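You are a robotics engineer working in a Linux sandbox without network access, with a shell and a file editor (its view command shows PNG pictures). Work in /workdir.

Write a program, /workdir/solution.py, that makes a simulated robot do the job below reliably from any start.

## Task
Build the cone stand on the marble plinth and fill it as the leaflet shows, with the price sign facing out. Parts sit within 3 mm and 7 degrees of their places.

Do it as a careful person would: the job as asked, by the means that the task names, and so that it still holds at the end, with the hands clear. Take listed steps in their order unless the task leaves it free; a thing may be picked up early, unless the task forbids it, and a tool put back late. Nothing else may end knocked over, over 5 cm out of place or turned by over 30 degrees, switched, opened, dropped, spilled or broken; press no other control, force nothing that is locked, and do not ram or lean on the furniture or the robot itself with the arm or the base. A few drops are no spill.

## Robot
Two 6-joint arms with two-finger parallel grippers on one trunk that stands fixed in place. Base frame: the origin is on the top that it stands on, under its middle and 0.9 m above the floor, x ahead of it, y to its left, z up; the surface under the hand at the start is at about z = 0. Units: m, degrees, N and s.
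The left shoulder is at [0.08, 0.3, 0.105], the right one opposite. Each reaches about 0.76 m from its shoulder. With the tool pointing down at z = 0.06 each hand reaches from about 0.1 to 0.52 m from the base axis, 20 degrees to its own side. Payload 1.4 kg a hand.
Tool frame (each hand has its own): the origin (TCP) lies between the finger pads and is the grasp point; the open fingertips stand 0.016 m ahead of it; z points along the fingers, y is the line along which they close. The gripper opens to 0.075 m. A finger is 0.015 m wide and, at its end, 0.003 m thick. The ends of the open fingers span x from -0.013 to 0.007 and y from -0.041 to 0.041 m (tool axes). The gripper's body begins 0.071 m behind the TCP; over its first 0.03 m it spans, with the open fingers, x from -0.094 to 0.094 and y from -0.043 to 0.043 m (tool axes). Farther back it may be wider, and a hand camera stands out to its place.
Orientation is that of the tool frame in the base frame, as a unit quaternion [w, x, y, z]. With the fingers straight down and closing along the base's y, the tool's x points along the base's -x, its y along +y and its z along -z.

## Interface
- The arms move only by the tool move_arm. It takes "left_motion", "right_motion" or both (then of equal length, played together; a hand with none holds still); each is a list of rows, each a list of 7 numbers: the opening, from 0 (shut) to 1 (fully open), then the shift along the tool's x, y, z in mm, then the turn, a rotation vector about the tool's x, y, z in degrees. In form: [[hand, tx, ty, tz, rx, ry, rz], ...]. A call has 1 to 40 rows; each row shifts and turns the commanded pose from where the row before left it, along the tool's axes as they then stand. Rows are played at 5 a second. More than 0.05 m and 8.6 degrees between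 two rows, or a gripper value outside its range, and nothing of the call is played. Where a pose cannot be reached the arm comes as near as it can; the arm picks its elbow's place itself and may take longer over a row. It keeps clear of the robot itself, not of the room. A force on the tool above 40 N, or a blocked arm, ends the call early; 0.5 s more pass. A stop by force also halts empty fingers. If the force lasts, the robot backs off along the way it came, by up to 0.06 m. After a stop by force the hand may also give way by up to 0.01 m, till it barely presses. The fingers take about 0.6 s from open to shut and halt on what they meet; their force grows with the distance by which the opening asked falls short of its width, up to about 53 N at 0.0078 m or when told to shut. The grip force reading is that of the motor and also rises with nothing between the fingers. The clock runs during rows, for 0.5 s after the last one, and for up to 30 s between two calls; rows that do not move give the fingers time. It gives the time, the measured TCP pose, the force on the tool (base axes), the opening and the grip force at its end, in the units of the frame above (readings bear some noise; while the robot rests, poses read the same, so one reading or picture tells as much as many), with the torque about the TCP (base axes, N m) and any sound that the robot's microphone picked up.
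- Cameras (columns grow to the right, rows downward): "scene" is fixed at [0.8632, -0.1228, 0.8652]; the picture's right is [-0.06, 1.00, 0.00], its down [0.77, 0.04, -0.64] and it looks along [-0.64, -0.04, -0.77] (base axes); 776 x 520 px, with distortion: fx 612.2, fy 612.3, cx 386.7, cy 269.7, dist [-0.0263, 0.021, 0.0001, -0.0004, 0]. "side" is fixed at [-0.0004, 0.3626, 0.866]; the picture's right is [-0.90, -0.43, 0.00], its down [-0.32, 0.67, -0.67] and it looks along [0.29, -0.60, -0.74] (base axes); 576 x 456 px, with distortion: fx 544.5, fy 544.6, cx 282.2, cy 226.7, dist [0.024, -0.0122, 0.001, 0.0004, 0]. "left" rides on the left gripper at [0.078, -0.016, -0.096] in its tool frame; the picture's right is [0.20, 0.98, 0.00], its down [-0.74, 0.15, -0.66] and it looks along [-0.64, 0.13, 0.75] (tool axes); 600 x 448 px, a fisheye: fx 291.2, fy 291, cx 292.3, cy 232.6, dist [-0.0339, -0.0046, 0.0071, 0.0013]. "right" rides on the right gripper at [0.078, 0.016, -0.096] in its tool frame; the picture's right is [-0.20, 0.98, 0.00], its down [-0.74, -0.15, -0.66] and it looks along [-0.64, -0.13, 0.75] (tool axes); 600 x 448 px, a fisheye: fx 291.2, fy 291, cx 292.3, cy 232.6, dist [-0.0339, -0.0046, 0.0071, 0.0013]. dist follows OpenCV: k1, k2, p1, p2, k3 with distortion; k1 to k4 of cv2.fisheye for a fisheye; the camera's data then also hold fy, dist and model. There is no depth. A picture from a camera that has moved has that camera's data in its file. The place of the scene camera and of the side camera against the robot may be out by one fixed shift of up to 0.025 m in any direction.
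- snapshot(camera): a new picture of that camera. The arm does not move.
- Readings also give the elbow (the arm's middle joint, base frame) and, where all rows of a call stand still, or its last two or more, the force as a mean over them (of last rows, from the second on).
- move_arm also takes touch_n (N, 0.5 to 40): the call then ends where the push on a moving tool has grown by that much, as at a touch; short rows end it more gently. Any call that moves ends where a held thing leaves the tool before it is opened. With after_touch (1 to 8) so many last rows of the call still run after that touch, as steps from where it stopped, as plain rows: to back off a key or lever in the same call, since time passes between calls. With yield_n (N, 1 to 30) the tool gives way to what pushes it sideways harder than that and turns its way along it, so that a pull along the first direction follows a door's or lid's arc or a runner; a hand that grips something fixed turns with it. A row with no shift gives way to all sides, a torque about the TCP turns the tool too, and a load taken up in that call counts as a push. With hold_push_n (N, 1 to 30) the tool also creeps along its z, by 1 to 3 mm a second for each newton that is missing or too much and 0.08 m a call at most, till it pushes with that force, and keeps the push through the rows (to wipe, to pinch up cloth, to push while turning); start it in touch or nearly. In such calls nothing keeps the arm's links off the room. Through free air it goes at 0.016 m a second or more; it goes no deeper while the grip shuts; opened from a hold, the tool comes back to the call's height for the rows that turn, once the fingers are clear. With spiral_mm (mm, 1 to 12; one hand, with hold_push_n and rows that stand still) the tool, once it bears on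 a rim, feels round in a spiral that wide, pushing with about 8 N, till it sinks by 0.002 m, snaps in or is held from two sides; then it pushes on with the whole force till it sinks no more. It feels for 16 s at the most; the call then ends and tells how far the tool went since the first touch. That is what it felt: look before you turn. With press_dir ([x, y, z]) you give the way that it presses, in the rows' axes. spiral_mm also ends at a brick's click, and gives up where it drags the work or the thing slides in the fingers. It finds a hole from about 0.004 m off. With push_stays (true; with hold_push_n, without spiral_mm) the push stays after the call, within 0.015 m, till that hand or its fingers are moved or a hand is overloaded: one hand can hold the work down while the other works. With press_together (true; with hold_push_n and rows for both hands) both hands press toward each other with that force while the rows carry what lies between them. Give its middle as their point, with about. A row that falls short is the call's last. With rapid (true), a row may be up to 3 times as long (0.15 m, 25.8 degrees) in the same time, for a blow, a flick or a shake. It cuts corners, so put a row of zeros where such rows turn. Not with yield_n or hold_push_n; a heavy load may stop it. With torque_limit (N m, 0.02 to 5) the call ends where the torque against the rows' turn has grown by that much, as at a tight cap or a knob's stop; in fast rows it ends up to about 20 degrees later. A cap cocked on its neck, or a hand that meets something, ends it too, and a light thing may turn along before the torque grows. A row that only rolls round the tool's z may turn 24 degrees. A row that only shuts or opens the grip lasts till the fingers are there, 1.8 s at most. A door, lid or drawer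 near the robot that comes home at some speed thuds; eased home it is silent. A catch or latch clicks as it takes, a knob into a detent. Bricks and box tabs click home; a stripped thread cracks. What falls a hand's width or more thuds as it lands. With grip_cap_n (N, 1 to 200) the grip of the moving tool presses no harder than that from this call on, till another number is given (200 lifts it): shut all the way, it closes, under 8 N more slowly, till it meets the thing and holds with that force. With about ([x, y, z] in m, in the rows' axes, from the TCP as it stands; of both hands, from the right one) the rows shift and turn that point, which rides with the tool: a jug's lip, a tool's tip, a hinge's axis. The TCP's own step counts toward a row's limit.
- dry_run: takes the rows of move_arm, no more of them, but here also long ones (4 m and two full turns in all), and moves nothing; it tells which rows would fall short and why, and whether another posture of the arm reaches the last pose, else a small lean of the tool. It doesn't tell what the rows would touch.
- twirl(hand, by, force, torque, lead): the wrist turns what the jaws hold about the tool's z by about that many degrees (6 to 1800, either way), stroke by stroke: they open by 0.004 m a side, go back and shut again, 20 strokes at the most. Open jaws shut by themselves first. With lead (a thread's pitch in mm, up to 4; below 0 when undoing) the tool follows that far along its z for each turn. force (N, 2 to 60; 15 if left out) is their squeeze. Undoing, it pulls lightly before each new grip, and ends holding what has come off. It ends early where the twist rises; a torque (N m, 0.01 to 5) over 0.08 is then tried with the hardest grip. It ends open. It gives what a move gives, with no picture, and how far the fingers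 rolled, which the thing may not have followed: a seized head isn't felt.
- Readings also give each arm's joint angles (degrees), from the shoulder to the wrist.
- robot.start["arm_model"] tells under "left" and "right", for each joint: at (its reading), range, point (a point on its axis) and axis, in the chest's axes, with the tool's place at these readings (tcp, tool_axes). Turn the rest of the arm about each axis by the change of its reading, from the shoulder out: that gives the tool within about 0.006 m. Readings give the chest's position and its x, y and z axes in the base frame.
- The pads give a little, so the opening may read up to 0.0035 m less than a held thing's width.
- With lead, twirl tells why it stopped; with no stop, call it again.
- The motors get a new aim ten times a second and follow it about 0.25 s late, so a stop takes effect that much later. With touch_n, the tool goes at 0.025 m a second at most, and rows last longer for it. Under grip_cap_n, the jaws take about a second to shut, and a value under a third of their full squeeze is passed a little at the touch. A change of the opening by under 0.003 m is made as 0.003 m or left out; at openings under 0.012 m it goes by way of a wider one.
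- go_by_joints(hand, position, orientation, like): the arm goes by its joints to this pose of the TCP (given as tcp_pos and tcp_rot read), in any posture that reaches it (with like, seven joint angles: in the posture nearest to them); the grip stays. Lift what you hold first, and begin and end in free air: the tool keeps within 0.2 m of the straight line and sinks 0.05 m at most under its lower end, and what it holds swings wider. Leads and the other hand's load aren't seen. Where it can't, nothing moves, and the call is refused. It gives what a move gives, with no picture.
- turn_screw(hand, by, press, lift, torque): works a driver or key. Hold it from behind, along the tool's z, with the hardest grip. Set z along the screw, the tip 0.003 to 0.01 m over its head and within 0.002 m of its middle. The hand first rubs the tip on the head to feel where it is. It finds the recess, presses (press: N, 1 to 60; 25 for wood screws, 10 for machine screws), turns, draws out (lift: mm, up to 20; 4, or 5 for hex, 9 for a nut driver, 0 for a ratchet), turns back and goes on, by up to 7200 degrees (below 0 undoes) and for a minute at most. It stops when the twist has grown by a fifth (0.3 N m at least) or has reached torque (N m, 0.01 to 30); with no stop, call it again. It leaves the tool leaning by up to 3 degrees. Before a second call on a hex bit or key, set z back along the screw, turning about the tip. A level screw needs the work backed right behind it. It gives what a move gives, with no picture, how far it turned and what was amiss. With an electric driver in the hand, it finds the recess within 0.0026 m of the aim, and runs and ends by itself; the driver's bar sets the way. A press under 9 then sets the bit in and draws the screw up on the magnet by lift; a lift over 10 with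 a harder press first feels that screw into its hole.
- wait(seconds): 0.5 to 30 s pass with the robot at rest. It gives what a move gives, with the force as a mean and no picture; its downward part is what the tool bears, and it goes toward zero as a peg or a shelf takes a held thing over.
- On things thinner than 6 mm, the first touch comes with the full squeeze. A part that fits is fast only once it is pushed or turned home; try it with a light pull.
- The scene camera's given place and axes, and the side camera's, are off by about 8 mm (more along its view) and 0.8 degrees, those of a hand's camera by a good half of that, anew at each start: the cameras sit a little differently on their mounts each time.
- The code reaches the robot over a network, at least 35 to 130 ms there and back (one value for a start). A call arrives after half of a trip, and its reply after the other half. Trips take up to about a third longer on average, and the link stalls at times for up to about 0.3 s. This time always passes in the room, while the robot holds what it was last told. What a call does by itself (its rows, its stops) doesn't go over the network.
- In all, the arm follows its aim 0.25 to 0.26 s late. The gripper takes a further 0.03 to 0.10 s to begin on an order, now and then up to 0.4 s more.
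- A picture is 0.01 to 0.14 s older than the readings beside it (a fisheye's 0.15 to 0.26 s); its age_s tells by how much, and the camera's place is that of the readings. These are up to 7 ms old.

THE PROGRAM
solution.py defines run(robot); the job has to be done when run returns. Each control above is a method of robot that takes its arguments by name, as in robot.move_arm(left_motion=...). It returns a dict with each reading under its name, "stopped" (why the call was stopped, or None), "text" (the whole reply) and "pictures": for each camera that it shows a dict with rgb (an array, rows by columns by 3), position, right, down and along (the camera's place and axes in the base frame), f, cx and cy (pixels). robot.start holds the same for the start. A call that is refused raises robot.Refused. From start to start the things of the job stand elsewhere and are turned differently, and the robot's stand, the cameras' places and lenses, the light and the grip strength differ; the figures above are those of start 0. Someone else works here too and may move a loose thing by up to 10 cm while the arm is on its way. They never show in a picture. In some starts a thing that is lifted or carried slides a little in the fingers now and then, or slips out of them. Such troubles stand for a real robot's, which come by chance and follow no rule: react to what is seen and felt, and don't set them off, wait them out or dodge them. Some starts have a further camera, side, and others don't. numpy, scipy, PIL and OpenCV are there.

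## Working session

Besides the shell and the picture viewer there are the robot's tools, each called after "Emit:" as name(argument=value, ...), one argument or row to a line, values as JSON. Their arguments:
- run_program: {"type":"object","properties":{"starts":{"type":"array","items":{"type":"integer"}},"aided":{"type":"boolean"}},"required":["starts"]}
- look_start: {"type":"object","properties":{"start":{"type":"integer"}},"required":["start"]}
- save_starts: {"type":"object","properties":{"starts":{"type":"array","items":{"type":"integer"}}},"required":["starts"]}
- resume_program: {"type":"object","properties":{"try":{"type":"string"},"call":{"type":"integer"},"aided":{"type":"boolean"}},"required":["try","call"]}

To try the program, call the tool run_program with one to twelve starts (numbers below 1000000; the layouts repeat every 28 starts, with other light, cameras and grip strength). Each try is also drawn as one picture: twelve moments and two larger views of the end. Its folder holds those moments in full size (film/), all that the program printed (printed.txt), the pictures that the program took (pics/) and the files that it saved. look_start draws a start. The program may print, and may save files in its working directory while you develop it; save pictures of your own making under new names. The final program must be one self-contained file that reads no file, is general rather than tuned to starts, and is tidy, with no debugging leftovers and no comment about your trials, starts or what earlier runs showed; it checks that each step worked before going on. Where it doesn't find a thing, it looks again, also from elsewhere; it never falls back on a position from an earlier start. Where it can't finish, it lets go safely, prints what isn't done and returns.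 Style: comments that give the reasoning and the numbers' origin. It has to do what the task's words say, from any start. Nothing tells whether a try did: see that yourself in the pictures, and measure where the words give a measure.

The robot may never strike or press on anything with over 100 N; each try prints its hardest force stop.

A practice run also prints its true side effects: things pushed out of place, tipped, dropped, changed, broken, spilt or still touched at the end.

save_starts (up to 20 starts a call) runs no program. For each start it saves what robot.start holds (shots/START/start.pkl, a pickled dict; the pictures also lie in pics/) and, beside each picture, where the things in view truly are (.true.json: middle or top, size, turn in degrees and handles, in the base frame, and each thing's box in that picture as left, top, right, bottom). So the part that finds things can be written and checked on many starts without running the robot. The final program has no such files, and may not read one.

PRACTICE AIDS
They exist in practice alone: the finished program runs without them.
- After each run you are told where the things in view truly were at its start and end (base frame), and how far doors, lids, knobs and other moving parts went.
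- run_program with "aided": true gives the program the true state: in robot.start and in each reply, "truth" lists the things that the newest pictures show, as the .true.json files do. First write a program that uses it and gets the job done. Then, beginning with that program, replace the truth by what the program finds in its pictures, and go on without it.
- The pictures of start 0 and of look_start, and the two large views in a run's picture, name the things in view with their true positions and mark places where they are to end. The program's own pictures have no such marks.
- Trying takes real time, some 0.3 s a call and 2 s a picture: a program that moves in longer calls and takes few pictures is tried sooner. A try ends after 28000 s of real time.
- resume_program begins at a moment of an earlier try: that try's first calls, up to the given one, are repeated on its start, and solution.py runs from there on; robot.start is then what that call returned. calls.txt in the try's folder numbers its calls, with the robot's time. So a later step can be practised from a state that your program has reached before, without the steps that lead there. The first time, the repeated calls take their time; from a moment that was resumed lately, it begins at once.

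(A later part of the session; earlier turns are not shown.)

```bash
cd /workdir; ls; wc -l src/*.py dev/*.py; cat mk.sh; cat src/p1_maths.py
```

```text
__pycache__
a1.py
a2.py
a3.py
a4.py
a5.py
ana.py
cal18.pkl
dev
dv.py
fake.py
geo.py
kin0.py
mk.sh
mont.py
pics
runs
shots
solution.py
src
start0
t1.py
t2.py
t3.py
t4.py
tr.py
v
  195 src/p1_maths.py
  268 src/p2_shapes.py
  211 src/p3_belief.py
  272 src/p4_vision.py
  216 src/p5_plan.py
  103 src/p6_move.py
   60 src/p7_job.py
   55 dev/hook.py
    9 dev/m1.py
   31 dev/x1.py
   37 dev/x2.py
   33 dev/x3.py
   19 dev/x4.py
   41 dev/x_cal18.py
   99 dev/x_lib.py
 1649 total
#!/bin/bash
cd /workdir; cat src/p*.py dev/hook.py dev/$1.py > solution.py; python -m py_compile solution.py && wc -l solution.py
"""Build the cone stand on the marble plinth and fill it as the leaflet shows.

The leaflet's steps: two uprights into the plinth's end slots, the shelf onto their tabs, the
red, yellow and green cone into the shelf (left to right, seen from the sign's side), and last
the price sign into its slot with the text facing out.

The arms read their own pose wrong by several degrees, while the slots leave half a millimetre
of play. So the program fits the outlines of the known shapes to the hand cameras' pictures and
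feeds them to one Kalman filter, which learns the errors of both arms together with the places
of all things. Grasps, views and paths are planned on that estimate, and every pick and every
placing is checked in new pictures.

Lengths are in mm and angles in radians; the robot's interface is converted where it is called.
"""
import itertools

import cv2
import numpy as np
from numpy.linalg import inv, norm
from scipy.spatial.transform import Rotation

DEG = np.pi / 180
X, Y, Z = np.eye(3)
EYE = np.eye(4)
RANDOM = np.random.default_rng(1)


class Trouble(Exception):
    """A step did not work; the message says what is amiss."""


# ---------------------------------------------------------------- poses
# Poses are 4 x 4 matrices. All helpers also take stacks of them.

def rotation(vector):
    vector = np.array(vector, float)
    return Rotation.from_rotvec(vector.reshape(-1, 3)).as_matrix().reshape(*vector.shape[:-1], 3, 3)


def pose(R, p):
    R, p = np.asarray(R, float), np.asarray(p, float)
    T = np.zeros(np.broadcast_shapes(R.shape[:-2], p.shape[:-1]) + (4, 4))
    T[..., :3, :3], T[..., :3, 3], T[..., 3, 3] = R, p, 1
    return T


def shift(x, y, z):
    return pose(np.eye(3), np.stack(np.broadcast_arrays(x, y, z), -1))


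def turn(axis, angle):
    return pose(rotation(np.multiply.outer(angle, axis)), np.zeros(3))


def motion(step):
    """The pose that a six-vector (shift, rotation vector) stands for."""
    step = np.asarray(step, float)
    return pose(rotation(step[..., 3:]), step[..., :3])


def step_between(A, B):
    """The six-vector that takes pose A to pose B, in A's own axes."""
    D = inv(A) @ B
    return np.r_[D[:3, 3], Rotation.from_matrix(D[:3, :3]).as_rotvec()]


def adjoint(T):
    """Converts a small step in T's own axes into the same motion in the outer axes."""
    R = T[:3, :3]
    return np.block([[R, np.cross(T[:3, 3], R.T).T], [np.zeros((3, 3)), R]])


def moved(T, points):
    return points @ np.swapaxes(T[..., :3, :3], -1, -2) + T[..., None, :3, 3]


def unit(v):
    return v / np.maximum(norm(v, axis=-1, keepdims=True), 1e-9)


def dot(a, b):
    return np.einsum('...i,...i', a, b)


def spread(shift_mm, turn_deg):
    """Standard deviations of a pose, each given for all three axes or axis by axis."""
    return np.r_[np.broadcast_to(shift_mm, 3), np.broadcast_to(turn_deg, 3) * DEG]


def straight(A, B, step_mm=12, step_deg=4):
    """Poses on the straight way from A to B, both included."""
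    step = step_between(A, B)
    count = int(max(norm(step[:3]) / step_mm, norm(step[3:]) / (step_deg * DEG))) + 1
    return A @ motion(np.linspace(0, 1, count + 1)[:, None] * step)


# ---------------------------------------------------------------- the arm's build
# Link lengths and joint ranges are those of robot.start["arm_model"], with each joint's zero
# moved so that all joints at zero make the offsets below line up with the base axes.

JOINT_AXES = np.array([Z, Y, Y, Y, X, Z])
LINKS = np.array([[0, 0, 0], [20, 0, 0], [0, 0, 264], [245, 0, 60], [0, 0, -74], [0, 0, 0]], float)
FLANGE = pose(np.diag([-1, 1, -1]), [-44, 0, -166.3])
JOINT_LOW = np.array([-148, -88, -88, -178, -88, -118]) * DEG
JOINT_HIGH = np.array([148, 118, 85, -2, 88, 118]) * DEG
SHOULDERS = {'left': shift(60, 300, 105), 'right': shift(60, -300, 105)}


def link_frames(base, q):
    """The frames of the six joints and of the tool, (..., 7, 4, 4)."""
    T, frames = base, []
    for joint, (axis, link) in enumerate(zip(JOINT_AXES, LINKS)):
        T = T @ pose(rotation(q[..., joint, None] * axis), link)
        frames.append(T)
    return np.stack(frames + [T @ FLANGE], -3)


def joint_angles(base, tool):
    """Joint angles for tool poses, in closed form; NaN where the arm is too short.

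    The last two axes meet in a point of the arm's upright plane, which gives the first joint.
    The tool's z then gives the wrist's pitch and yaw, and a triangle shoulder and elbow."""
    T = inv(base) @ tool @ inv(FLANGE)
    x, y, z = np.moveaxis(T[..., :3, 3], -1, 0)
    heading = np.arctan2(y, x)
    R = rotation(-heading[..., None] * Z) @ T[..., :3, :3]
    yaw = -np.arcsin(np.clip(R[..., 1, 2], -1, 1))
    pitch = np.arctan2(R[..., 0, 2], R[..., 2, 2])
    roll = np.arctan2(R[..., 1, 0], R[..., 1, 1])
    out = np.hypot(x, y) - LINKS[1, 0] - LINKS[4, 2] * np.sin(pitch)
    up = z - LINKS[4, 2] * np.cos(pitch)
    upper, fore = norm(LINKS[2]), norm(LINKS[3])
    cosine = (out ** 2 + up ** 2 - upper ** 2 - fore ** 2) / (2 * upper * fore)
    bend = np.where(abs(cosine) <= 1, np.arccos(np.clip(cosine, -1, 1)), np.nan)
    shoulder = np.arctan2(out, up) - np.arctan2(fore * np.sin(bend), upper + fore * np.cos(bend))
    elbow = bend - np.arctan2(LINKS[3, 0], LINKS[3, 2])
    return np.stack([heading, shoulder, elbow, pitch - shoulder - elbow, yaw, roll], -1)


def joint_room(q):
    """How far the tightest joint is from its end; a nearly straight elbow counts as an end."""
    straight_elbow = 12 * DEG - np.arctan2(LINKS[3, 0], LINKS[3, 2])
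    room = np.minimum(np.minimum(q - JOINT_LOW, JOINT_HIGH - q).min(-1), q[..., 2] - straight_elbow)
    return np.nan_to_num(room, nan=-1)


def weight_torques(frames):
    """Torque (N m) of the arm's own weight about each joint; the masses (kg) are rough guesses
    that only set the shape of the sag, whose size the filter learns."""
    p = frames[:, :3, 3] / 1000
    axes = np.einsum('jab,jb->ja', frames[:6, :3, :3], JOINT_AXES)
    masses = [(1, 1.2, (p[1] + p[2]) / 2), (2, 1.0, (p[2] + p[3]) / 2), (3, 0.4, p[4]),
              (5, 0.9, p[5] - 0.06 * axes[5])]
    torques = np.zeros(6)
    for last, mass, centre in masses:
        torques[:last + 1] += dot(np.cross(centre - p[:last + 1], -9.8 * mass * Z), axes[:last + 1])
    return torques


# The robot's bulk as balls (x, y, z, radius), for clearance and for what hides what. The sizes
# are those of the task's description, filled in from pictures of one hand taken by the other.
GAP_OPEN = 75.0
FINGER_SECTIONS = [(13.5, -2, 3), (8, -7, 3.5), (2, -12, 4), (-5, -18, 5), (-13, -26, 6.5),
                   (-22, -35, 9.5), (-33, -47, 14), (-45, -66, 19), (-58, -92, 23)]  # z, back, thick
FINGER = np.array([(x, thick / 2, z, thick / 2 + 0.3) for z, back, thick in FINGER_SECTIONS
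                   for x in np.linspace(back + thick / 2, 8 - thick / 2,
                                        int((8 - back) / max(6, 1.2 * thick)) + 1)]
                  + [(4, thick - 4, z, 4.5) for z, back, thick in FINGER_SECTIONS[-4:]])
PALM = np.array([(x, y, -76, 20) for x in (-74, -52, -30, -9) for y in (-25, 0, 25)]
                + [(-44, 0, z, 33) for z in (-105, -135, -165)]
                + [(x, 0, -118, 12) for x in (0, 20, 40, 60)] + [(90, 0, -113, 24)], float)
ARM_BALLS = ([(0, (0, 0, z), 42) for z in (-70, -30)]
             + [(1, (0, 0, z), 40) for z in np.linspace(0, 264, 7)]
             + [(2, (x, 0, 60), 36) for x in np.linspace(10, 245, 7)]
             + [(3, (0, 0, -40), 38), (3, (30, 0, -74), 38), (3, (65, 0, -74), 38)])  # frame, centre, radius


def hand_balls(side, gap):
    """The balls of a hand in its tool frame; the fingers come first."""
    finger = FINGER + [0, gap / 2, 0, 0]
    palm = PALM.copy()
    palm[:, 1] += (-16 if side == 'left' else 16) * np.clip((palm[:, 0] + 9) / 99, 0, 1)
    return np.vstack([finger, finger * [1, -1, 1, 1], palm])


def arm_balls(frames):
    index, centres, radii = (np.array(column) for column in zip(*ARM_BALLS))
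    at = moved(frames[..., index, :, :], centres[:, None, :].astype(float))[..., 0, :]
    return np.concatenate([at, np.broadcast_to(radii[:, None], at.shape[:-1] + (1,))], -1)


def moved_balls(T, balls):
    at = moved(T, balls[:, :3])
    return np.concatenate([at, np.broadcast_to(balls[:, 3:], at.shape[:-1] + (1,))], -1)
```

```bash
cd /workdir; cat src/p2_shapes.py
```

```text
# ---------------------------------------------------------------- the things' shapes
# All measures were fitted to pictures of the parts from many sides.

WHITE, DARK, WOOD, PINK, RED, YELLOW, GREEN = range(7)
ON_EDGE = turn(X, 90 * DEG)  # stands an outline up: its second axis becomes z


class Solid:
    """An outline with holes and its distance field. It is extruded to its thickness, or,
    without one, turned about its second axis."""

    def __init__(self, rings, thickness=None, frame=EYE):
        self.rings = [np.array(ring, float) for ring in rings]
        self.thickness, self.frame = thickness, frame
        low, high = self.rings[0].min(0), self.rings[0].max(0)
        half = thickness / 2 if thickness else high[0]
        self.low, self.high = np.r_[low, -half], np.r_[high, half]
        self.pixel, self.corner = max(0.25, (high - low).max() / 600), low - 12
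        mask = np.zeros(((high - low + 24) / self.pixel).astype(int)[::-1], np.uint8)
        cv2.fillPoly(mask, [np.rint((ring - self.corner) / self.pixel * 16).astype(np.int32)
                            for ring in self.rings], 1, shift=4)
        self.field = self.pixel * (cv2.distanceTransform(1 - mask, cv2.DIST_L2, 5)
                                   - cv2.distanceTransform(mask, cv2.DIST_L2, 5))

    def box_distance(self, points):
        beyond = np.maximum(self.low - points, points - self.high)
        return norm(np.maximum(beyond, 0), axis=-1) + np.minimum(beyond.max(-1), 0)

    def distance(self, points):
        """Signed distance of points given in the solid's own frame."""
        u, v, w = np.moveaxis(points, -1, 0)
        if not self.thickness:
            u = np.hypot(u, w)
        rows, columns = self.field.shape
        flat = self.field[np.clip((v - self.corner[1]) / self.pixel + 0.5, 0, rows - 1).astype(int),
                          np.clip((u - self.corner[0]) / self.pixel + 0.5, 0, columns - 1).astype(int)]
        if self.thickness:
            deep = abs(w) - self.thickness / 2
            flat = np.where((flat > 0) & (deep > 0), np.hypot(flat, deep), np.maximum(flat, deep))
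        return np.maximum(flat, self.box_distance(points))

    def blocks(self, eye, points):
        """Which of the sight lines from the eye to the points pass through the solid."""
        ray = points - eye
        ends = (np.array([self.low, self.high])[:, None] - eye) / np.where(ray == 0, 1e-9, ray)
        enter = np.maximum(ends.min(0).max(-1), 0)
        leave = np.minimum(ends.max(0).min(-1), 1 - 1.5 / norm(ray, axis=-1))
        hit = enter < leave
        along = np.linspace(enter[hit], leave[hit], 14)[1:-1, :, None]
        hit[hit] = self.distance(eye + along * ray[hit]).min(0, initial=1) < -0.5
        return hit

    def balls(self):
        """Balls that fill the solid, for its clearance while it is carried."""
        if not self.thickness:
            heights = np.linspace(self.low[1] + 2, self.high[1] - 8, 14)
            centres = np.outer(heights, Y)
            radii = np.maximum(-self.distance(centres), 2) + 1
        else:
            half = self.thickness / 2
            axes = [np.linspace(low + half, high - half, int((high - low) / (3.5 * half)) + 2)
                    for low, high in zip(self.low[:2], self.high[:2])]
            centres = np.array(list(itertools.product(*axes, [0])))
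            centres = centres[self.distance(centres) < 1]
            radii = np.full(len(centres), half)
        return np.c_[moved(self.frame, centres), radii]


def disc(radius, x=0, y=0):
    angles = np.linspace(0, 2 * np.pi, 64, endpoint=False)
    return radius * np.c_[np.cos(angles), np.sin(angles)] + [x, y]


def oblong(width, height, x=0, y=0, corner=0):
    """A rectangle, counter-clockwise, with rounded corners if a radius is given."""
    signs = np.array([(1, 1), (-1, 1), (-1, -1), (1, -1)])
    centres = signs * [width / 2 - corner, height / 2 - corner] + [x, y]
    return np.repeat(centres, 16, 0) + disc(corner) if corner else centres


def mirrored(half):
    """The whole outline of a right half that is listed from bottom to top."""
    half = np.array(half, float)
    return np.vstack([half, half[::-1] * [-1, 1]])


def block(size, centre):
    return Solid([oblong(*size[:2])], size[2], shift(*centre))


def ring_edges(ring, spacing, frame, level, face, colour, always, hole=False):
    """Samples along a ring that lies at a level of a frame, on a face that looks up or down.

    A row holds the point, the normal of that face, the normal of the wall beside it, whether
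    the edge shows whenever its face does (or only as a silhouette), and its inner colour."""
    sides = np.roll(ring, -1, 0) - ring
    lengths = norm(sides, axis=1)
    ends = np.cumsum(lengths)
    count = max(int(ends[-1] / spacing), 8)
    arcs = (np.arange(count) + 0.5) * ends[-1] / count
    side = np.searchsorted(ends, arcs)
    along = unit(sides)
    points = ring[side] + along[side] * (arcs - ends[side] + lengths[side])[:, None]
    sharp = ring[dot(along, np.roll(along, 1, 0)) < 0.85]
    keep = norm(points[:, None] - sharp, axis=2).min(1, initial=9) > 1.2  # corners blur
    walls = np.c_[along[side, 1], -along[side, 0], np.zeros(count)] * (-1 if hole else 1)
    return np.c_[moved(frame, np.c_[points, np.full(count, level)]),
                 np.tile(face * frame[:3, 2], (count, 1)), walls @ frame[:3, :3].T,
                 np.full(count, always), np.full(count, colour)][keep]


def solid_edges(solid, spacing, colour, rings=(0,), faces=(1, -1), always=False):
    return np.vstack([ring_edges(solid.rings[ring], spacing, solid.frame, face * solid.thickness / 2,
                                 face, colour, always, hole=ring > 0)
                      for ring in rings for face in faces])


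def corner_edges(solid, colour):
    """Samples on the short edges that run across a plate at its outer corners."""
    ring, R = solid.rings[0], solid.frame[:3, :3]
    along = unit(np.roll(ring, -1, 0) - ring)
    walls = np.c_[along[:, 1], -along[:, 0], np.zeros(len(ring))]
    before = np.roll(walls, 1, 0)
    return np.array([np.r_[moved(solid.frame, np.array([[*ring[i], level]]))[0], R @ before[i],
                           R @ unit(walls[i] - before[i] * dot(walls[i], before[i])), False, colour]
                     for i in np.flatnonzero(np.cross(before, walls)[:, 2] > 0.7)
                     for level in (-solid.thickness / 5, solid.thickness / 5)])


class Shape:
    """What is known of a kind of thing.

    rests: the poses in which it lies or stands on a surface at z = 0.
    symmetries: the turns that leave it looking the same.
    roughness: how far (mm) even a perfect fit of this model may be off."""

    def __init__(self, colour, solids, edges, rests=(EYE,), symmetries=(EYE,), roughness=0.15):
        self.colour, self.solids = colour, solids
        self.size = norm(solids[0].high - solids[0].low)
        self.roughness = np.diag(spread(roughness, 1.5 * roughness / self.size / DEG) ** 2)
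        self.edges = np.vstack(edges)
        self.colours = self.edges[:, 10].astype(int)
        self.rests, self.symmetries = np.array(rests), np.array(symmetries)
        self.balls = solids[0].balls()

    def outline(self, eye, pick=slice(None)):
        """The edge samples as seen from an eye in the shape's frame: their points, the directions
        across them that lead away from their colour, and whether they face the eye."""
        points, face, wall, always = np.split(self.edges[pick, :10], [3, 6, 9], 1)
        ray = unit(points - eye[..., None, :])
        a, b = dot(ray, face), dot(ray, wall)
        across = unit(abs(a)[..., None] * wall - (np.sign(a) * b)[..., None] * face)
        showing = np.where(always[:, 0] > 0, a < -0.2, (a < 0) != (b < 0))
        return np.broadcast_to(points, ray.shape), across, showing


class ConeShape(Shape):
    """A paper cone with a white band and snacks on top; z runs from the tip to the rim."""
    SLOPE, TIP, RIM, TOP = 0.2215, -66.5, 50.5, 66.5  # heights from the middle of the whole
    RIM_RADIUS = 27.5

    def __init__(self, colour):
        body = Solid([mirrored([(self.radius(self.TIP), self.TIP), (self.RIM_RADIUS, self.RIM),
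                                (19, self.TOP)])], frame=ON_EDGE)
        heights = np.r_[np.arange(self.TIP + 4, 31, 3.5), 42, 45, 48]
        flanks = np.zeros((2 * len(heights), 11))
        flanks[:, 2], flanks[:, 9], flanks[:, 10] = np.repeat(heights, 2), np.tile([1, -1], len(heights)), colour
        self.flank_count = len(flanks)
        lean = np.arctan(self.SLOPE)
        lying = shift(0, 0, self.radius(0) * np.cos(lean)) @ turn(Y, 90 * DEG - lean)
        super().__init__(colour, [body], [flanks, self.hoop(33.5, 1, colour), self.hoop(39, -1, colour),
                                          self.hoop(self.RIM, 1, colour)],
                         [lying, shift(0, 0, -self.TIP)], turn(Z, np.arange(0, 360, 15) * DEG), 0.5)

    def radius(self, height):
        return self.RIM_RADIUS + self.SLOPE * (height - self.RIM)

    def hoop(self, height, way, colour):
        """Samples on a circle where the paper's colour ends, going up (way = 1) or down."""
        out = np.c_[disc(1)[::2], np.zeros(32)]
        return np.c_[out * self.radius(height) + height * Z, unit(out - self.SLOPE * Z),
                     way * unit(out * self.SLOPE + Z), np.ones(32), np.full(32, colour)]

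    def outline(self, eye, pick=slice(None)):
        """The two flanks run where the sight lines graze the cone, so they move with the eye."""
        points, across, showing = (np.array(part) for part in super().outline(eye, pick))
        flank = np.arange(len(self.edges))[pick] < self.flank_count
        height, side = self.edges[pick][flank][:, [2, 9]].T
        x, y, z = np.moveaxis(eye[..., None, :], -1, 0)
        cosine = self.radius(z) / np.maximum(np.hypot(x, y), 1e-6)
        angle = np.arctan2(y, x) + side * np.arccos(np.clip(cosine, -1, 1))
        out = np.stack([np.cos(angle), np.sin(angle), 0 * angle], -1)
        points[..., flank, :] = out * self.radius(height)[:, None] + np.outer(height, Z)
        across[..., flank, :] = unit(out - self.SLOPE * Z)
        showing[..., flank] = abs(cosine) < 0.9
        return points, across, showing


HALF_TURN = turn(Z, np.pi)
PLINTH_TOP = 22
SLOT_X, ROW_Y, CONE_PITCH, SIGN_Y = 115, 14, 68, -40  # the plinth's holes; the sign's side is -y
UPRIGHT_FOOT, UPRIGHT_SHOULDER = -31, 25  # heights of the upright's ledges above its middle
SIGN_FOOT = -13


def plinth_shape():
    body = Solid([oblong(270, 116, corner=4), oblong(24.8, 6.8, 0, SIGN_Y)]
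                 + [oblong(6.8, 40.8, x, ROW_Y) for x in (-SLOT_X, SLOT_X)]
                 + [disc(7, x, ROW_Y) for x in (-CONE_PITCH, 0, CONE_PITCH)],
                 PLINTH_TOP, shift(0, 0, PLINTH_TOP / 2))
    return Shape(WHITE, [body], [solid_edges(body, 9, WHITE, faces=[1], always=True),
                                 solid_edges(body, 4, WHITE, range(1, 7), [1], always=True)])


def upright_shape():
    along = np.linspace(-1, 1, 21)
    waist = np.c_[19.5 + 8.5 * along ** 2, np.linspace(UPRIGHT_FOOT, UPRIGHT_SHOULDER, 21)]
    body = Solid([mirrored([(20, -44), (20, UPRIGHT_FOOT), *waist, (14, UPRIGHT_SHOULDER), (14, 44)])],
                 6, ON_EDGE)
    return Shape(PINK, [body], [solid_edges(body, 2.5, PINK), corner_edges(body, PINK)],
                 [shift(0, 0, 3) @ ON_EDGE], [EYE, HALF_TURN])


def shelf_shape():
    body = Solid([oblong(260, 58, corner=10)] + [disc(21, x) for x in (-CONE_PITCH, 0, CONE_PITCH)]
                 + [oblong(6.8, 28.8, x) for x in (-SLOT_X, SLOT_X)], 8)
    return Shape(WHITE, [body], [solid_edges(body, 6, WHITE, range(4)),
                                 solid_edges(body, 4, WHITE, (4, 5), always=True)],
                 [shift(0, 0, 4)], [EYE, HALF_TURN, turn(X, np.pi), turn(Y, np.pi)])


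def sign_shape():
    """The text is on a black panel on the face that looks along -y."""
    body = Solid([mirrored([(12, -26), (12, SIGN_FOOT), (29, SIGN_FOOT), (29, 26)])], 6, ON_EDGE)
    panel = ring_edges(oblong(55, 36, 0, 6.5), 2.5, ON_EDGE, 3, 1, DARK, True)
    return Shape(WOOD, [body], [solid_edges(body, 2.5, WOOD), corner_edges(body, WOOD), panel],
                 [shift(0, 0, 3) @ turn(X, way * 90 * DEG) for way in (1, -1)])


BOARD_TOP, HOLDER_TOP = 10, 24


def parts_board_shape():
    """A board with a slotted holder for the uprights and the sign, and two bearers for the shelf."""
    base = block((260, 280, BOARD_TOP), (0, 0, BOARD_TOP / 2))
    return Shape(WOOD, [base, block((50, 250, 14), (70, 0, 17))]
                 + [block((70, 16, 14), (-50, y, 17)) for y in (-95, 95)],
                 [solid_edges(base, 9, WOOD)], roughness=0.5)


def cone_board_shape():
    base, rack = block((260, 280, BOARD_TOP), (0, 0, BOARD_TOP / 2)), block((56, 250, 50), (-30, 0, 35))
    holes = [ring_edges(disc(14.5, -30, y), 4, EYE, 60, 1, DARK, True) for y in (-85, 0, 85)]
    return Shape(WOOD, [base, rack], [solid_edges(base, 9, WOOD)] + holes, roughness=0.5)


def leaflet_shape():
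    """A card that leans back on a stand and faces -y."""
    card = Solid([oblong(420, 315, 0, 157.5)], 3, shift(0, -95, 1) @ turn(X, 57 * DEG))
    stand = Solid([[(-92, 0), (97, 0), (55, 225)]], 270, turn(Z, 90 * DEG) @ ON_EDGE)
    return Shape(WHITE, [card, stand], [solid_edges(card, 9, WHITE, faces=[1], always=True)], roughness=4)


def cap_shape():
    body = Solid([disc(16)], 14, shift(0, 0, 7))
    return Shape(WHITE, [body], [solid_edges(body, 2.5, WHITE)], roughness=1)
```

```bash
cd /workdir; cat src/p3_belief.py
```

```text
# ---------------------------------------------------------------- what is believed

class Belief:
    """A Kalman filter over the arms' errors and the things' poses.

    Each member keeps its own mean, takes corrections by nudge() and tells by sensitivity() how
    the filter's variables move it (as a motion in the base axes). The covariance is kept here."""

    def __init__(self):
        self.members, self.cov = [], np.zeros((0, 0))

    def add(self, member, deviations):
        member.slot = slice(len(self.cov), len(self.cov) + len(deviations))
        self.members.append(member)
        self.cov = np.pad(self.cov, (0, len(deviations)))
        self.loosen(member, deviations)

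    def loosen(self, member, deviations):
        self.cov[member.slot, member.slot] += np.diag(np.square(deviations))

    def fade(self, member, kept, deviations):
        """Keeps only a share of what is known of each variable; the rest is new doubt."""
        self.cov[member.slot] *= np.reshape(kept, (-1, 1))
        self.cov[:, member.slot] *= kept
        self.loosen(member, np.sqrt(1 - np.square(kept)) * deviations)

    def relation(self, viewer, thing):
        """The thing's pose in the viewer's frame, and how the variables move it (in its axes)."""
        count, T = len(self.cov), thing.pose
        return inv(viewer.pose) @ T, adjoint(inv(T)) @ (thing.sensitivity(count) - viewer.sensitivity(count))

    def doubt(self, viewer, thing):
        """The same pose with its covariance."""
        T, H = self.relation(viewer, thing)
        return T, H @ self.cov @ H.T + np.diag(spread(0.02, 0.01) ** 2)

    def surprise(self, viewer, thing, fit):
        """How far a fitted pose is from the believed one, in squared standard deviations."""
        T, cov = self.doubt(viewer, thing)
        away = step_between(fit.seen, T)
        return away @ np.linalg.solve(np.eye(6) + fit.information @ cov, fit.information @ away)

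    def correct(self, viewer, thing, fit):
        """Takes in a fitted pose. The step is repeated, as first errors are far from linear."""
        total, seen, information = np.zeros(len(self.cov)), fit.seen, fit.information
        for _ in range(3):
            T, H = self.relation(viewer, thing)
            gain = self.cov @ H.T @ inv(np.eye(6) + information @ H @ self.cov @ H.T) @ information
            step = gain @ (H @ total - step_between(seen, T)) - total
            total += step
            for member in self.members:
                member.nudge(step[member.slot])
        self.cov -= gain @ H @ self.cov
        self.cov = (self.cov + self.cov.T) / 2


class Thing:
    """A thing with its pose in the frame of what carries it: an arm, a thing or the table.

    flat: it always stands level on the table. leeway: what a nudge or a slide may change."""

    def __init__(self, belief, name, shape, flat):
        self.belief, self.name, self.shape, self.flat = belief, name, shape, flat
        self.leeway = spread((4, 4, 0), (0, 0, 2)) if flat else spread(3, 500 / shape.size)
        self.carrier, self.local = None, None
        belief.add(self, np.zeros(6))

    @property
    def known(self):
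        return self.local is not None and (not isinstance(self.carrier, Thing) or self.carrier.known)

    @property
    def pose(self):
        return self.carrier.pose @ self.local if self.carrier else self.local

    def put(self, carrier, local, deviations):
        self.carrier, self.local = carrier, local
        self.belief.fade(self, np.zeros(6), deviations)

    def nudge(self, step):
        if self.local is not None:
            self.local = self.local @ motion(step)

    def sensitivity(self, count):
        J = self.carrier.sensitivity(count) if self.carrier else np.zeros((6, count))
        J[:, self.slot] += adjoint(self.pose)
        return J


class Arm:
    """An arm as it truly stands: its joint readings plus the errors that the filter learns."""
    BASE, OFFSET, SAG, PLAY, MOUNT = (slice(i, i + 6) for i in range(0, 30, 6))
    # The task gives 2 to 6 degrees for the hand, and about 5 mm and 0.5 degrees for its camera.
    # PLAY is backlash and all else that changes from one posture to the next.
    DEVIATIONS = np.r_[spread(4, 1.2), np.array([1, 1.5, 1.5, 2, 2, 4]) * DEG,
                       np.array([0, 0.15, 0.2, 1, 1, 0]) * DEG,
                       np.array([0.12, 0.1, 0.1, 0.15, 0.15, 0.2]) * DEG, spread((4, 4, 9), 0.4)]

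    def __init__(self, belief, side, start):
        self.belief, self.side = belief, side
        self.errors = np.zeros(30)
        belief.add(self, self.DEVIATIONS)
        self.q, self.held = None, None
        self.take(start)
        self.command, self.grip = self.read, self.gap / GAP_OPEN
        shot = start['pictures'][side]
        self.mount = inv(self.read) @ pose(np.array([shot['right'], shot['down'], shot['along']]).T,
                                           np.multiply(shot['position'], 1000))
        self.camera = Camera(self, shot)

    def take(self, reply):
        """Takes over the readings of a reply."""
        w, x, y, z = reply[self.side + '_tcp_rot']
        self.read = pose(Rotation.from_quat([x, y, z, w]).as_matrix(),
                         np.multiply(reply[self.side + '_tcp_pos'], 1000))
        self.gap = 1000 * reply[self.side + '_finger_gap']
        q = joint_angles(SHOULDERS[self.side], self.read)
        if np.isnan(q).any():  # rounding can put a stretched arm just out of its own reach
            q = np.delete(reply[self.side + '_joint angles'], 2) * DEG - np.array([0, 0, 90, 90, 90, 0]) * DEG
            q *= [-1, 1, 1, 1, 1, 1] if self.side == 'left' else [1, 1, 1, 1, -1, -1]
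        if self.q is not None:
            change = np.maximum(abs(q - self.q) - 0.05 * DEG, 0)  # less is the readings' rounding
            kept = np.ones(30)
            kept[self.PLAY] = np.exp(-change / (1.5 * DEG) - norm(change) / (20 * DEG))
            self.errors *= kept
            self.belief.fade(self, kept, self.DEVIATIONS)
        self.q = q
        self.nudge(0)

    def nudge(self, step):
        self.errors += step
        self.base = SHOULDERS[self.side] @ motion(self.errors[self.BASE])
        self.frames = link_frames(self.base, self.q + self.joint_errors(self.q))
        self.pose = self.frames[6]

    def joint_errors(self, q):
        torques = weight_torques(link_frames(EYE, q))
        return self.errors[self.OFFSET] + self.errors[self.SAG] * torques + self.errors[self.PLAY]

    def sensitivity(self, count, frames=None):
        frames = self.frames if frames is None else frames
        axes = np.einsum('jab,jb->ja', frames[:6, :3, :3], JOINT_AXES)
        joints = np.c_[np.cross(frames[:6, :3, 3], axes), axes].T
        J = np.zeros((6, count))
        J[:, self.slot] = np.c_[adjoint(self.base), joints, joints * weight_torques(frames), joints,
                                np.zeros((6, 6))]
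        return J

    def posture(self, tool):
        """The true joint angles that put the tool at these poses."""
        return joint_angles(self.base, tool)

    def room(self, posture):
        """How far these postures are from the joints' ends, which hold for the readings."""
        return joint_room(posture - self.errors[self.OFFSET])

    def reading_for(self, posture):
        """What the tool's pose will read in this true posture."""
        return link_frames(SHOULDERS[self.side], posture - self.joint_errors(posture))[6]

    def balls(self):
        return np.vstack([moved_balls(self.pose, hand_balls(self.side, self.gap)), arm_balls(self.frames)])


class Camera:
    """A hand's fisheye camera (the model of cv2.fisheye)."""

    def __init__(self, arm, shot):
        self.arm = arm
        self.focal = np.array([shot['f'], shot['fy']], np.float32)
        self.centre = np.array([shot['cx'], shot['cy']], np.float32)
        self.bend = np.array(shot['dist'], np.float32)
        self.size = np.array(shot['rgb'].shape[1::-1])

    @property
    def mount(self):
        return self.arm.mount @ motion(self.arm.errors[Arm.MOUNT])

    @property
    def pose(self):
        return self.arm.pose @ self.mount

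    def sensitivity(self, count, frames=None):
        frames = self.arm.frames if frames is None else frames
        J = self.arm.sensitivity(count, frames)
        J[:, self.arm.slot][:, Arm.MOUNT] = adjoint(frames[6] @ self.mount)
        return J

    def project(self, points):
        points = np.asarray(points, np.float32)
        off_axis = np.hypot(points[..., 0], points[..., 1]) + 1e-9
        angle = np.arctan2(off_axis, points[..., 2])
        square, k = np.minimum(angle * angle, 2), self.bend
        scale = angle * (1 + square * (k[0] + square * (k[1] + square * (k[2] + square * k[3])))) / off_axis
        return points[..., :2] * scale[..., None] * self.focal + self.centre

    def rays(self, pixels):
        flat = (pixels - self.centre) / self.focal
        angles = np.linspace(0, 1.4, 200)
        radii = (self.project(np.c_[np.sin(angles), 0 * angles, np.cos(angles)])[:, 0]
                 - self.centre[0]) / self.focal[0]
        angle = np.interp(norm(flat, axis=-1), radii, angles)
        return np.c_[unit(flat) * np.sin(angle)[:, None], np.cos(angle)]

    def covers(self, pixels):
        """Which pixels lie well inside the picture; its corners are black from 314 px out."""
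        u, v = pixels[..., 0], pixels[..., 1]
        return ((u > 3) & (v > 3) & (u < self.size[0] - 4) & (v < self.size[1] - 4)
                & ((u - self.centre[0]) ** 2 + (v - self.centre[1]) ** 2 < 307 ** 2))
```

```bash
cd /workdir; cat src/p4_vision.py
```

```text
# ---------------------------------------------------------------- seeing

def ramp(value, low, high):
    return np.clip((value - low) / (high - low), 0, 1)


class Picture:
    """A hand camera's picture, with a map from 0 to about 1 for each colour of the things."""
    CLEAR_DROP = 0.3  # a fall in a colour map that surely is an edge
    EDGE_NOISE = 0.8  # px; more than one sample's scatter, since neighbours err together

    def __init__(self, camera, rgb):
        self.camera = camera
        rgb = rgb.astype(np.float32)
        high, low = rgb.max(2), rgb.min(2)
        grey = rgb[(high > 60) & (high < 250) & (high - low < 0.16 * high)]  # steel, floor, marble
        self.rgb = rgb * (grey.mean() / grey.mean(0)) if len(grey) > 2000 else rgb
        smooth = cv2.GaussianBlur(self.rgb, (0, 0), 0.7)
        high, low = smooth.max(2), smooth.min(2)
        r, g, b = np.moveaxis(smooth / (high + 8)[..., None], -1, 0)
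        level = max(np.percentile(low, 93), 150)
        self.colours = np.stack([
            ramp(np.log((low + 8) / level), -1.5, 0.3) * 1.3,
            1 - ramp(high / level, 0.15, 0.55),
            ramp(r - b, 0.15, 0.45) * ramp(g - b, 0.03, 0.15),
            ramp((r + b) / 2 - g, 0.03, 0.12) * ramp(b, 0.4, 0.55) * ramp(r - b, -0.08, -0.02),
            ramp(r - g, 0.42, 0.58) * ramp(g - b, 0.2, 0.1),
            ramp(g - b, 0.3, 0.45) * ramp(r - g, 0.3, 0.22),
            ramp(g - r, 0.12, 0.35) * ramp(g - b, 0.05, 0.2)], -1).astype(np.float32)

    def colour_at(self, points, colours):
        """The colour maps at points of the camera's frame; NaN outside the picture."""
        pixels = self.camera.project(points)
        inside = self.camera.covers(pixels)
        u, v = np.moveaxis(np.where(inside[..., None], pixels + 0.5, 0).astype(int), -1, 0)
        return np.where(inside, self.colours[v, u, colours], np.nan)

    def contrast(self, shape, poses, width, pick):
        """For many poses at once: how much of the outline has its colour inside, and not outside,
        at a distance of so many pixels."""
        eye = inv(poses)[..., :3, 3]
        points, across, showing = shape.outline(eye, pick)
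        step = across * (width / self.camera.focal[0] * norm(points - eye[..., None, :], axis=-1))[..., None]
        inner, outer = (self.colour_at(moved(poses, points + way * step), shape.colours[pick])
                        for way in (-1, 1))
        return np.nansum(np.clip((inner - outer) / (2 * self.CLEAR_DROP), -0.5, 1) * showing, -1)

    def edge_offsets(self, points, steps, colours, reach):
        """How many steps from each point its colour ends, NaN where it does not within reach.

        The colour map picks the edge; the picture's own steepest change then places it finely."""
        offsets = np.arange(-reach - 2, reach + 2.1, 0.5)
        pixels = self.camera.project(points[:, None] + offsets[:, None] * steps[:, None])
        rows = np.arange(len(points))
        profile = np.zeros(pixels.shape[:2], np.float32)
        for colour in np.unique(colours):
            profile[colours == colour] = cv2.remap(self.colours[..., colour], pixels[colours == colour],
                                                   None, cv2.INTER_LINEAR)
        drop = profile[:, :-6] - profile[:, 6:]
        best = np.argmax(drop * np.exp(-0.5 * (offsets[3:-3] / reach) ** 2), 1)
        shades = cv2.remap(self.rgb, pixels, None, cv2.INTER_CUBIC)
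        change = norm(shades[:, :-2] - shades[:, 2:], axis=-1)
        near = np.clip(best[:, None] + 2 + np.arange(-2, 3), 1, change.shape[1] - 2)
        peak = near[rows, change[rows[:, None], near].argmax(1)]
        before, at, after = (change[rows, peak + i] for i in (-1, 0, 1))
        fine = np.clip(0.5 * (before - after) / np.minimum(before - 2 * at + after, -1e-3), -1, 1)
        return np.where(drop[rows, best] > 0.35 * self.CLEAR_DROP, offsets[peak + 1] + 0.5 * fine, np.nan)


def edge_jacobian(camera, points, across, eye):
    """How many pixels each edge sample moves across itself for a step of the thing."""
    return np.c_[across, np.cross(points, across)] * (camera.focal[0] / norm(points - eye, axis=1))[:, None]


class Fit:
    """A shape's outline fitted to a picture, from an expected pose in the camera's frame.

    pose, information: the result, and how well the picture alone fixes it.
    expected, matched: how many samples should show, and how many of these lie on an edge."""

    def __init__(self, picture, shape, expected_pose, cov, visible):
        self.picture, self.shape = picture, shape
        self.pose, self.information = expected_pose, np.zeros((6, 6))
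        self.matched = 0
        self.pick = visible(expected_pose)
        if len(self.pick) >= 12:
            self.scatter(cov)
            self.pick = visible(self.pose)
        self.expected = len(self.pick)
        if self.expected >= 12:
            self.refine(expected_pose, inv(cov))

    @property
    def share(self):
        return self.matched / max(self.expected, 12)

    def edges(self):
        eye = inv(self.pose)[:3, 3]
        points, across, showing = self.shape.outline(eye, self.pick)
        return points, across, showing, edge_jacobian(self.picture.camera, points, across, eye)

    def scatter(self, cov):
        """Tries many poses and closes in on the best, until the outline is within a pixel or two."""
        J, pick = self.edges()[3], self.pick[::len(self.pick) // 90 + 1]
        weight, mean = inv(cov), np.zeros(6)
        for _ in range(8):
            blur = np.sqrt(dot(J @ cov, J).mean())
            if blur < 1.2:
                break
            steps = RANDOM.multivariate_normal(mean, 1.5 * cov, int(min(150 * blur, 1500)), method='cholesky')
            scores = self.picture.contrast(self.shape, self.pose @ motion(steps), np.clip(0.6 * blur, 1.5, 7), pick)
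            best = steps[np.argsort(0.25 * dot(steps @ weight, steps) - scores)[:16]]
            mean, cov = best.mean(0), 0.9 * np.cov(best.T) + 0.05 * cov
        self.pose = self.pose @ motion(mean)

    def refine(self, expected_pose, weight):
        """Robust least squares on the edges' offsets. A seventh unknown is the bleed by which
        blur widens the whole outline, which would otherwise pass for nearness."""
        prior = np.pad(weight, (0, 1))
        prior[6, 6] = 1 / 0.3 ** 2
        for reach in (5, 4, 3, 2, 2):
            points, across, showing, J = self.edges()
            steps = across / norm(J[:, :3], axis=1)[:, None] @ self.pose[:3, :3].T
            offsets = self.picture.edge_offsets(moved(self.pose, points), steps, self.shape.colours[self.pick], reach)
            found = showing & ~np.isnan(offsets)
            J, offsets = np.c_[J, np.ones(len(J))][found], offsets[found]
            pull, step = prior @ np.r_[step_between(self.pose, expected_pose), 0], np.zeros(7)
            for scale in np.array([2, 1, 0.6, 0.5]) * max(1, reach / 2.5):
                trust = 1 / (1 + ((offsets - J @ step) / scale) ** 2) / Picture.EDGE_NOISE ** 2
                normal = (J.T * trust) @ J
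                step = np.linalg.solve(normal + prior, J.T @ (trust * offsets) + pull)
            self.pose = self.pose @ motion(step[:6])
        self.matched = int((abs(offsets - J @ step) < 1).sum())
        sharp = normal[:6, :6] - np.outer(normal[6, :6], normal[6, :6]) / (normal + prior)[6, 6]
        self.information = np.linalg.solve(np.eye(6) + sharp @ self.shape.roughness, sharp)
        # The filter has its own prior, so it gets the pose with this fit's prior taken out again.
        away = step_between(expected_pose, self.pose)
        self.seen = self.pose @ motion(np.linalg.solve(sharp + 0.05 * weight, weight @ away))


class Scene:
    """Everything on the table: the two arms and the things, known or not yet."""
    POLE = np.array([(0, 0, z, 50 if z < 100 else 25) for z in range(25, 700, 35)], float)
    SELF_GAP = 25
    TABLE = np.array([[60, -760], [700, 660]])  # where things may be: what the arms can reach

    def __init__(self, start):
        self.belief = Belief()
        self.arms = [Arm(self.belief, side, start) for side in ('right', 'left')]
        self.things, self.keep_out = [], []

    def new(self, name, shape, flat=False):
        self.things.append(Thing(self.belief, name, shape, flat))
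        return self.things[-1]

    def solids(self, without=()):
        return [(solid, thing.pose @ solid.frame) for thing in self.things
                if thing.known and thing not in without for solid in thing.shape.solids]

    def cargo(self, carrier):
        return [thing for thing in self.things if thing.carrier is carrier and thing.local is not None]

    def in_sight(self, camera, view, points, solids, balls):
        """Which points (base frame) the camera at this pose has in its picture and unhidden."""
        seen = camera.covers(camera.project(moved(inv(view), points)))
        eye = view[:3, 3]
        rays, centres = points[seen] - eye, balls[:, :3] - eye
        apart = norm(centres, axis=1) > balls[:, 3] + 25  # leaves out the camera's own housing
        along = np.clip(rays @ centres[apart].T / dot(rays, rays)[:, None], 0, 1)
        misses = norm(along[..., None] * rays[:, None] - centres[apart], axis=2) - balls[apart, 3]
        seen[seen] = misses.min(1) > 1.5
        for solid, frame in solids:
            if seen.any():
                back = inv(frame)
                seen[seen] = ~solid.blocks(moved(back, eye[None])[0], moved(back, points[seen]))
        return seen

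    def visible(self, camera, view, shape, T, solids, balls):
        """The numbers of the edge samples that show, of a shape at the pose T."""
        points, _, showing = shape.outline((inv(T) @ view)[:3, 3])
        own = [(solid, T @ solid.frame) for solid in shape.solids]
        return np.flatnonzero(showing)[self.in_sight(camera, view, moved(T, points[showing]), own + solids, balls)]

    def robot_balls(self):
        return np.vstack([arm.balls() for arm in self.arms] + [self.POLE])

    def fit(self, picture, thing, expected, cov):
        camera, solids, balls = picture.camera, self.solids([thing]), self.robot_balls()
        return Fit(picture, thing.shape, expected, cov,
                   lambda T: self.visible(camera, camera.pose, thing.shape, camera.pose @ T, solids, balls))

    def track(self, picture, thing):
        """Corrects the belief by a thing's outline near its believed place.

        Returns True if it is there, False if it should show but does not, and None if this
        picture cannot tell."""
        camera, belief = picture.camera, self.belief
        expected, cov = belief.doubt(camera, thing)
        fit = self.fit(picture, thing, expected, cov)
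        if fit.expected < 20 or camera.focal[0] * thing.shape.size < 40 * norm(expected[:3, 3]):
            return None
        if fit.share < 0.6 or belief.surprise(camera, thing, fit) > 25:
            if fit.expected < 0.35 * thing.shape.outline(inv(expected)[:3, 3])[2].sum():
                return None
            wide = self.fit(picture, thing, expected, cov + np.diag(thing.leeway ** 2))
            if wide.share > 0.65 and wide.matched >= 30:  # it has been nudged, or it has slid
                belief.loosen(thing, thing.leeway)
                fit = wide
            elif fit.share > 0.4:
                return None
            else:
                return False
        belief.correct(camera, thing, fit)
        return True

    def detect(self, picture, thing, levels):
        """Looks for a thing anywhere in a picture; True if it is found."""
        camera, shape, tries = picture.camera, thing.shape, []
        thing.local = None
        for guess in self.guesses(picture, thing, levels):
            for angle in (0, np.pi):  # the outline may hardly tell the two ways round apart
                T = shift(*guess[:3, 3]) @ turn(Z, angle) @ pose(guess[:3, :3], np.zeros(3))
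                fit = self.fit(picture, thing, inv(camera.pose) @ T, np.diag(spread(shape.size / 40 + 2, 4) ** 2))
                whole = shape.outline(inv(fit.pose)[:3, 3])[2].sum()
                if fit.share > 0.65 and fit.matched > max(0.4 * whole, 25):
                    fits = [fit] + [self.fit(picture, load, fit.pose @ load.local, np.diag(spread(1.5, 1) ** 2))
                                    for load in self.cargo(thing)]
                    tries.append((sum(2 * one.matched - one.expected for one in fits), T, fit))
        for _, T, fit in sorted(tries, key=lambda one: -one[0])[:1]:
            thing.put(None, T, spread((100, 100, 0.1), (0.03, 0.03, 30)) if thing.flat else spread(12, 12))
            if self.belief.surprise(camera, thing, fit) < 30:
                self.belief.correct(camera, thing, fit)
                return True
            thing.local = None
        return False

    def guesses(self, picture, thing, levels):
        """Poses in which the thing may rest on these levels, the likeliest first.

        Each guess puts a random point of the thing under a random pixel of its colour. A few
        inner points weed out most guesses, and the outline ranks the rest."""
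        camera, shape = picture.camera, thing.shape
        view, eye = camera.pose, camera.pose[:3, 3]
        pixels = np.argwhere(picture.colours[::3, ::3, shape.colour] > 0.75)[:, ::-1] * 3
        rays = camera.rays(RANDOM.permutation(pixels)[:1500]) @ view[:3, :3].T
        rays = rays[rays[:, 2] < -0.1]
        spots = eye + rays * ((max(levels) + 25 - eye[2]) / rays[:, 2:])
        rays = rays[self.on_table(spots) & self.in_sight(camera, view, spots, self.solids([thing]), self.robot_balls())]
        if len(rays) < 8:
            return []
        count = min(300 * len(rays), 30000)
        body = RANDOM.permutation(shape.balls[:, :3])
        poses = (shift(0, 0, RANDOM.choice(levels, count)) @ turn(Z, RANDOM.uniform(0, 2 * np.pi, count))
                 @ RANDOM.choice(shape.rests, count))
        anchors, rays = moved(poses, RANDOM.choice(body, count)[:, None])[:, 0], RANDOM.choice(rays, count)
        poses[:, :3, 3] += eye + rays * ((anchors[:, 2:] - eye[2]) / rays[:, 2:]) - anchors
        poses = poses[self.on_table(poses[:, :3, 3])]
        filled = np.nansum(picture.colour_at(moved(inv(view) @ poses, body[:16]), shape.colour) > 0.6, -1)
        poses = poses[np.argsort(-filled)[:6000]]
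        scores = picture.contrast(shape, inv(view) @ poses, np.clip(shape.size / 30, 4, 9),
                                  slice(None, None, len(shape.edges) // 130 + 1))
        guesses = []
        for T in poses[np.argsort(-scores)[:60]]:
            if all(norm(moved(T, body[:16]) - moved(other, body[:16]), axis=1).mean() > shape.size / 6
                   for other in guesses):
                guesses.append(T)
        return guesses[:4]

    def on_table(self, points):
        return ((points[:, :2] > self.TABLE[0]) & (points[:, :2] < self.TABLE[1])).all(1)
```

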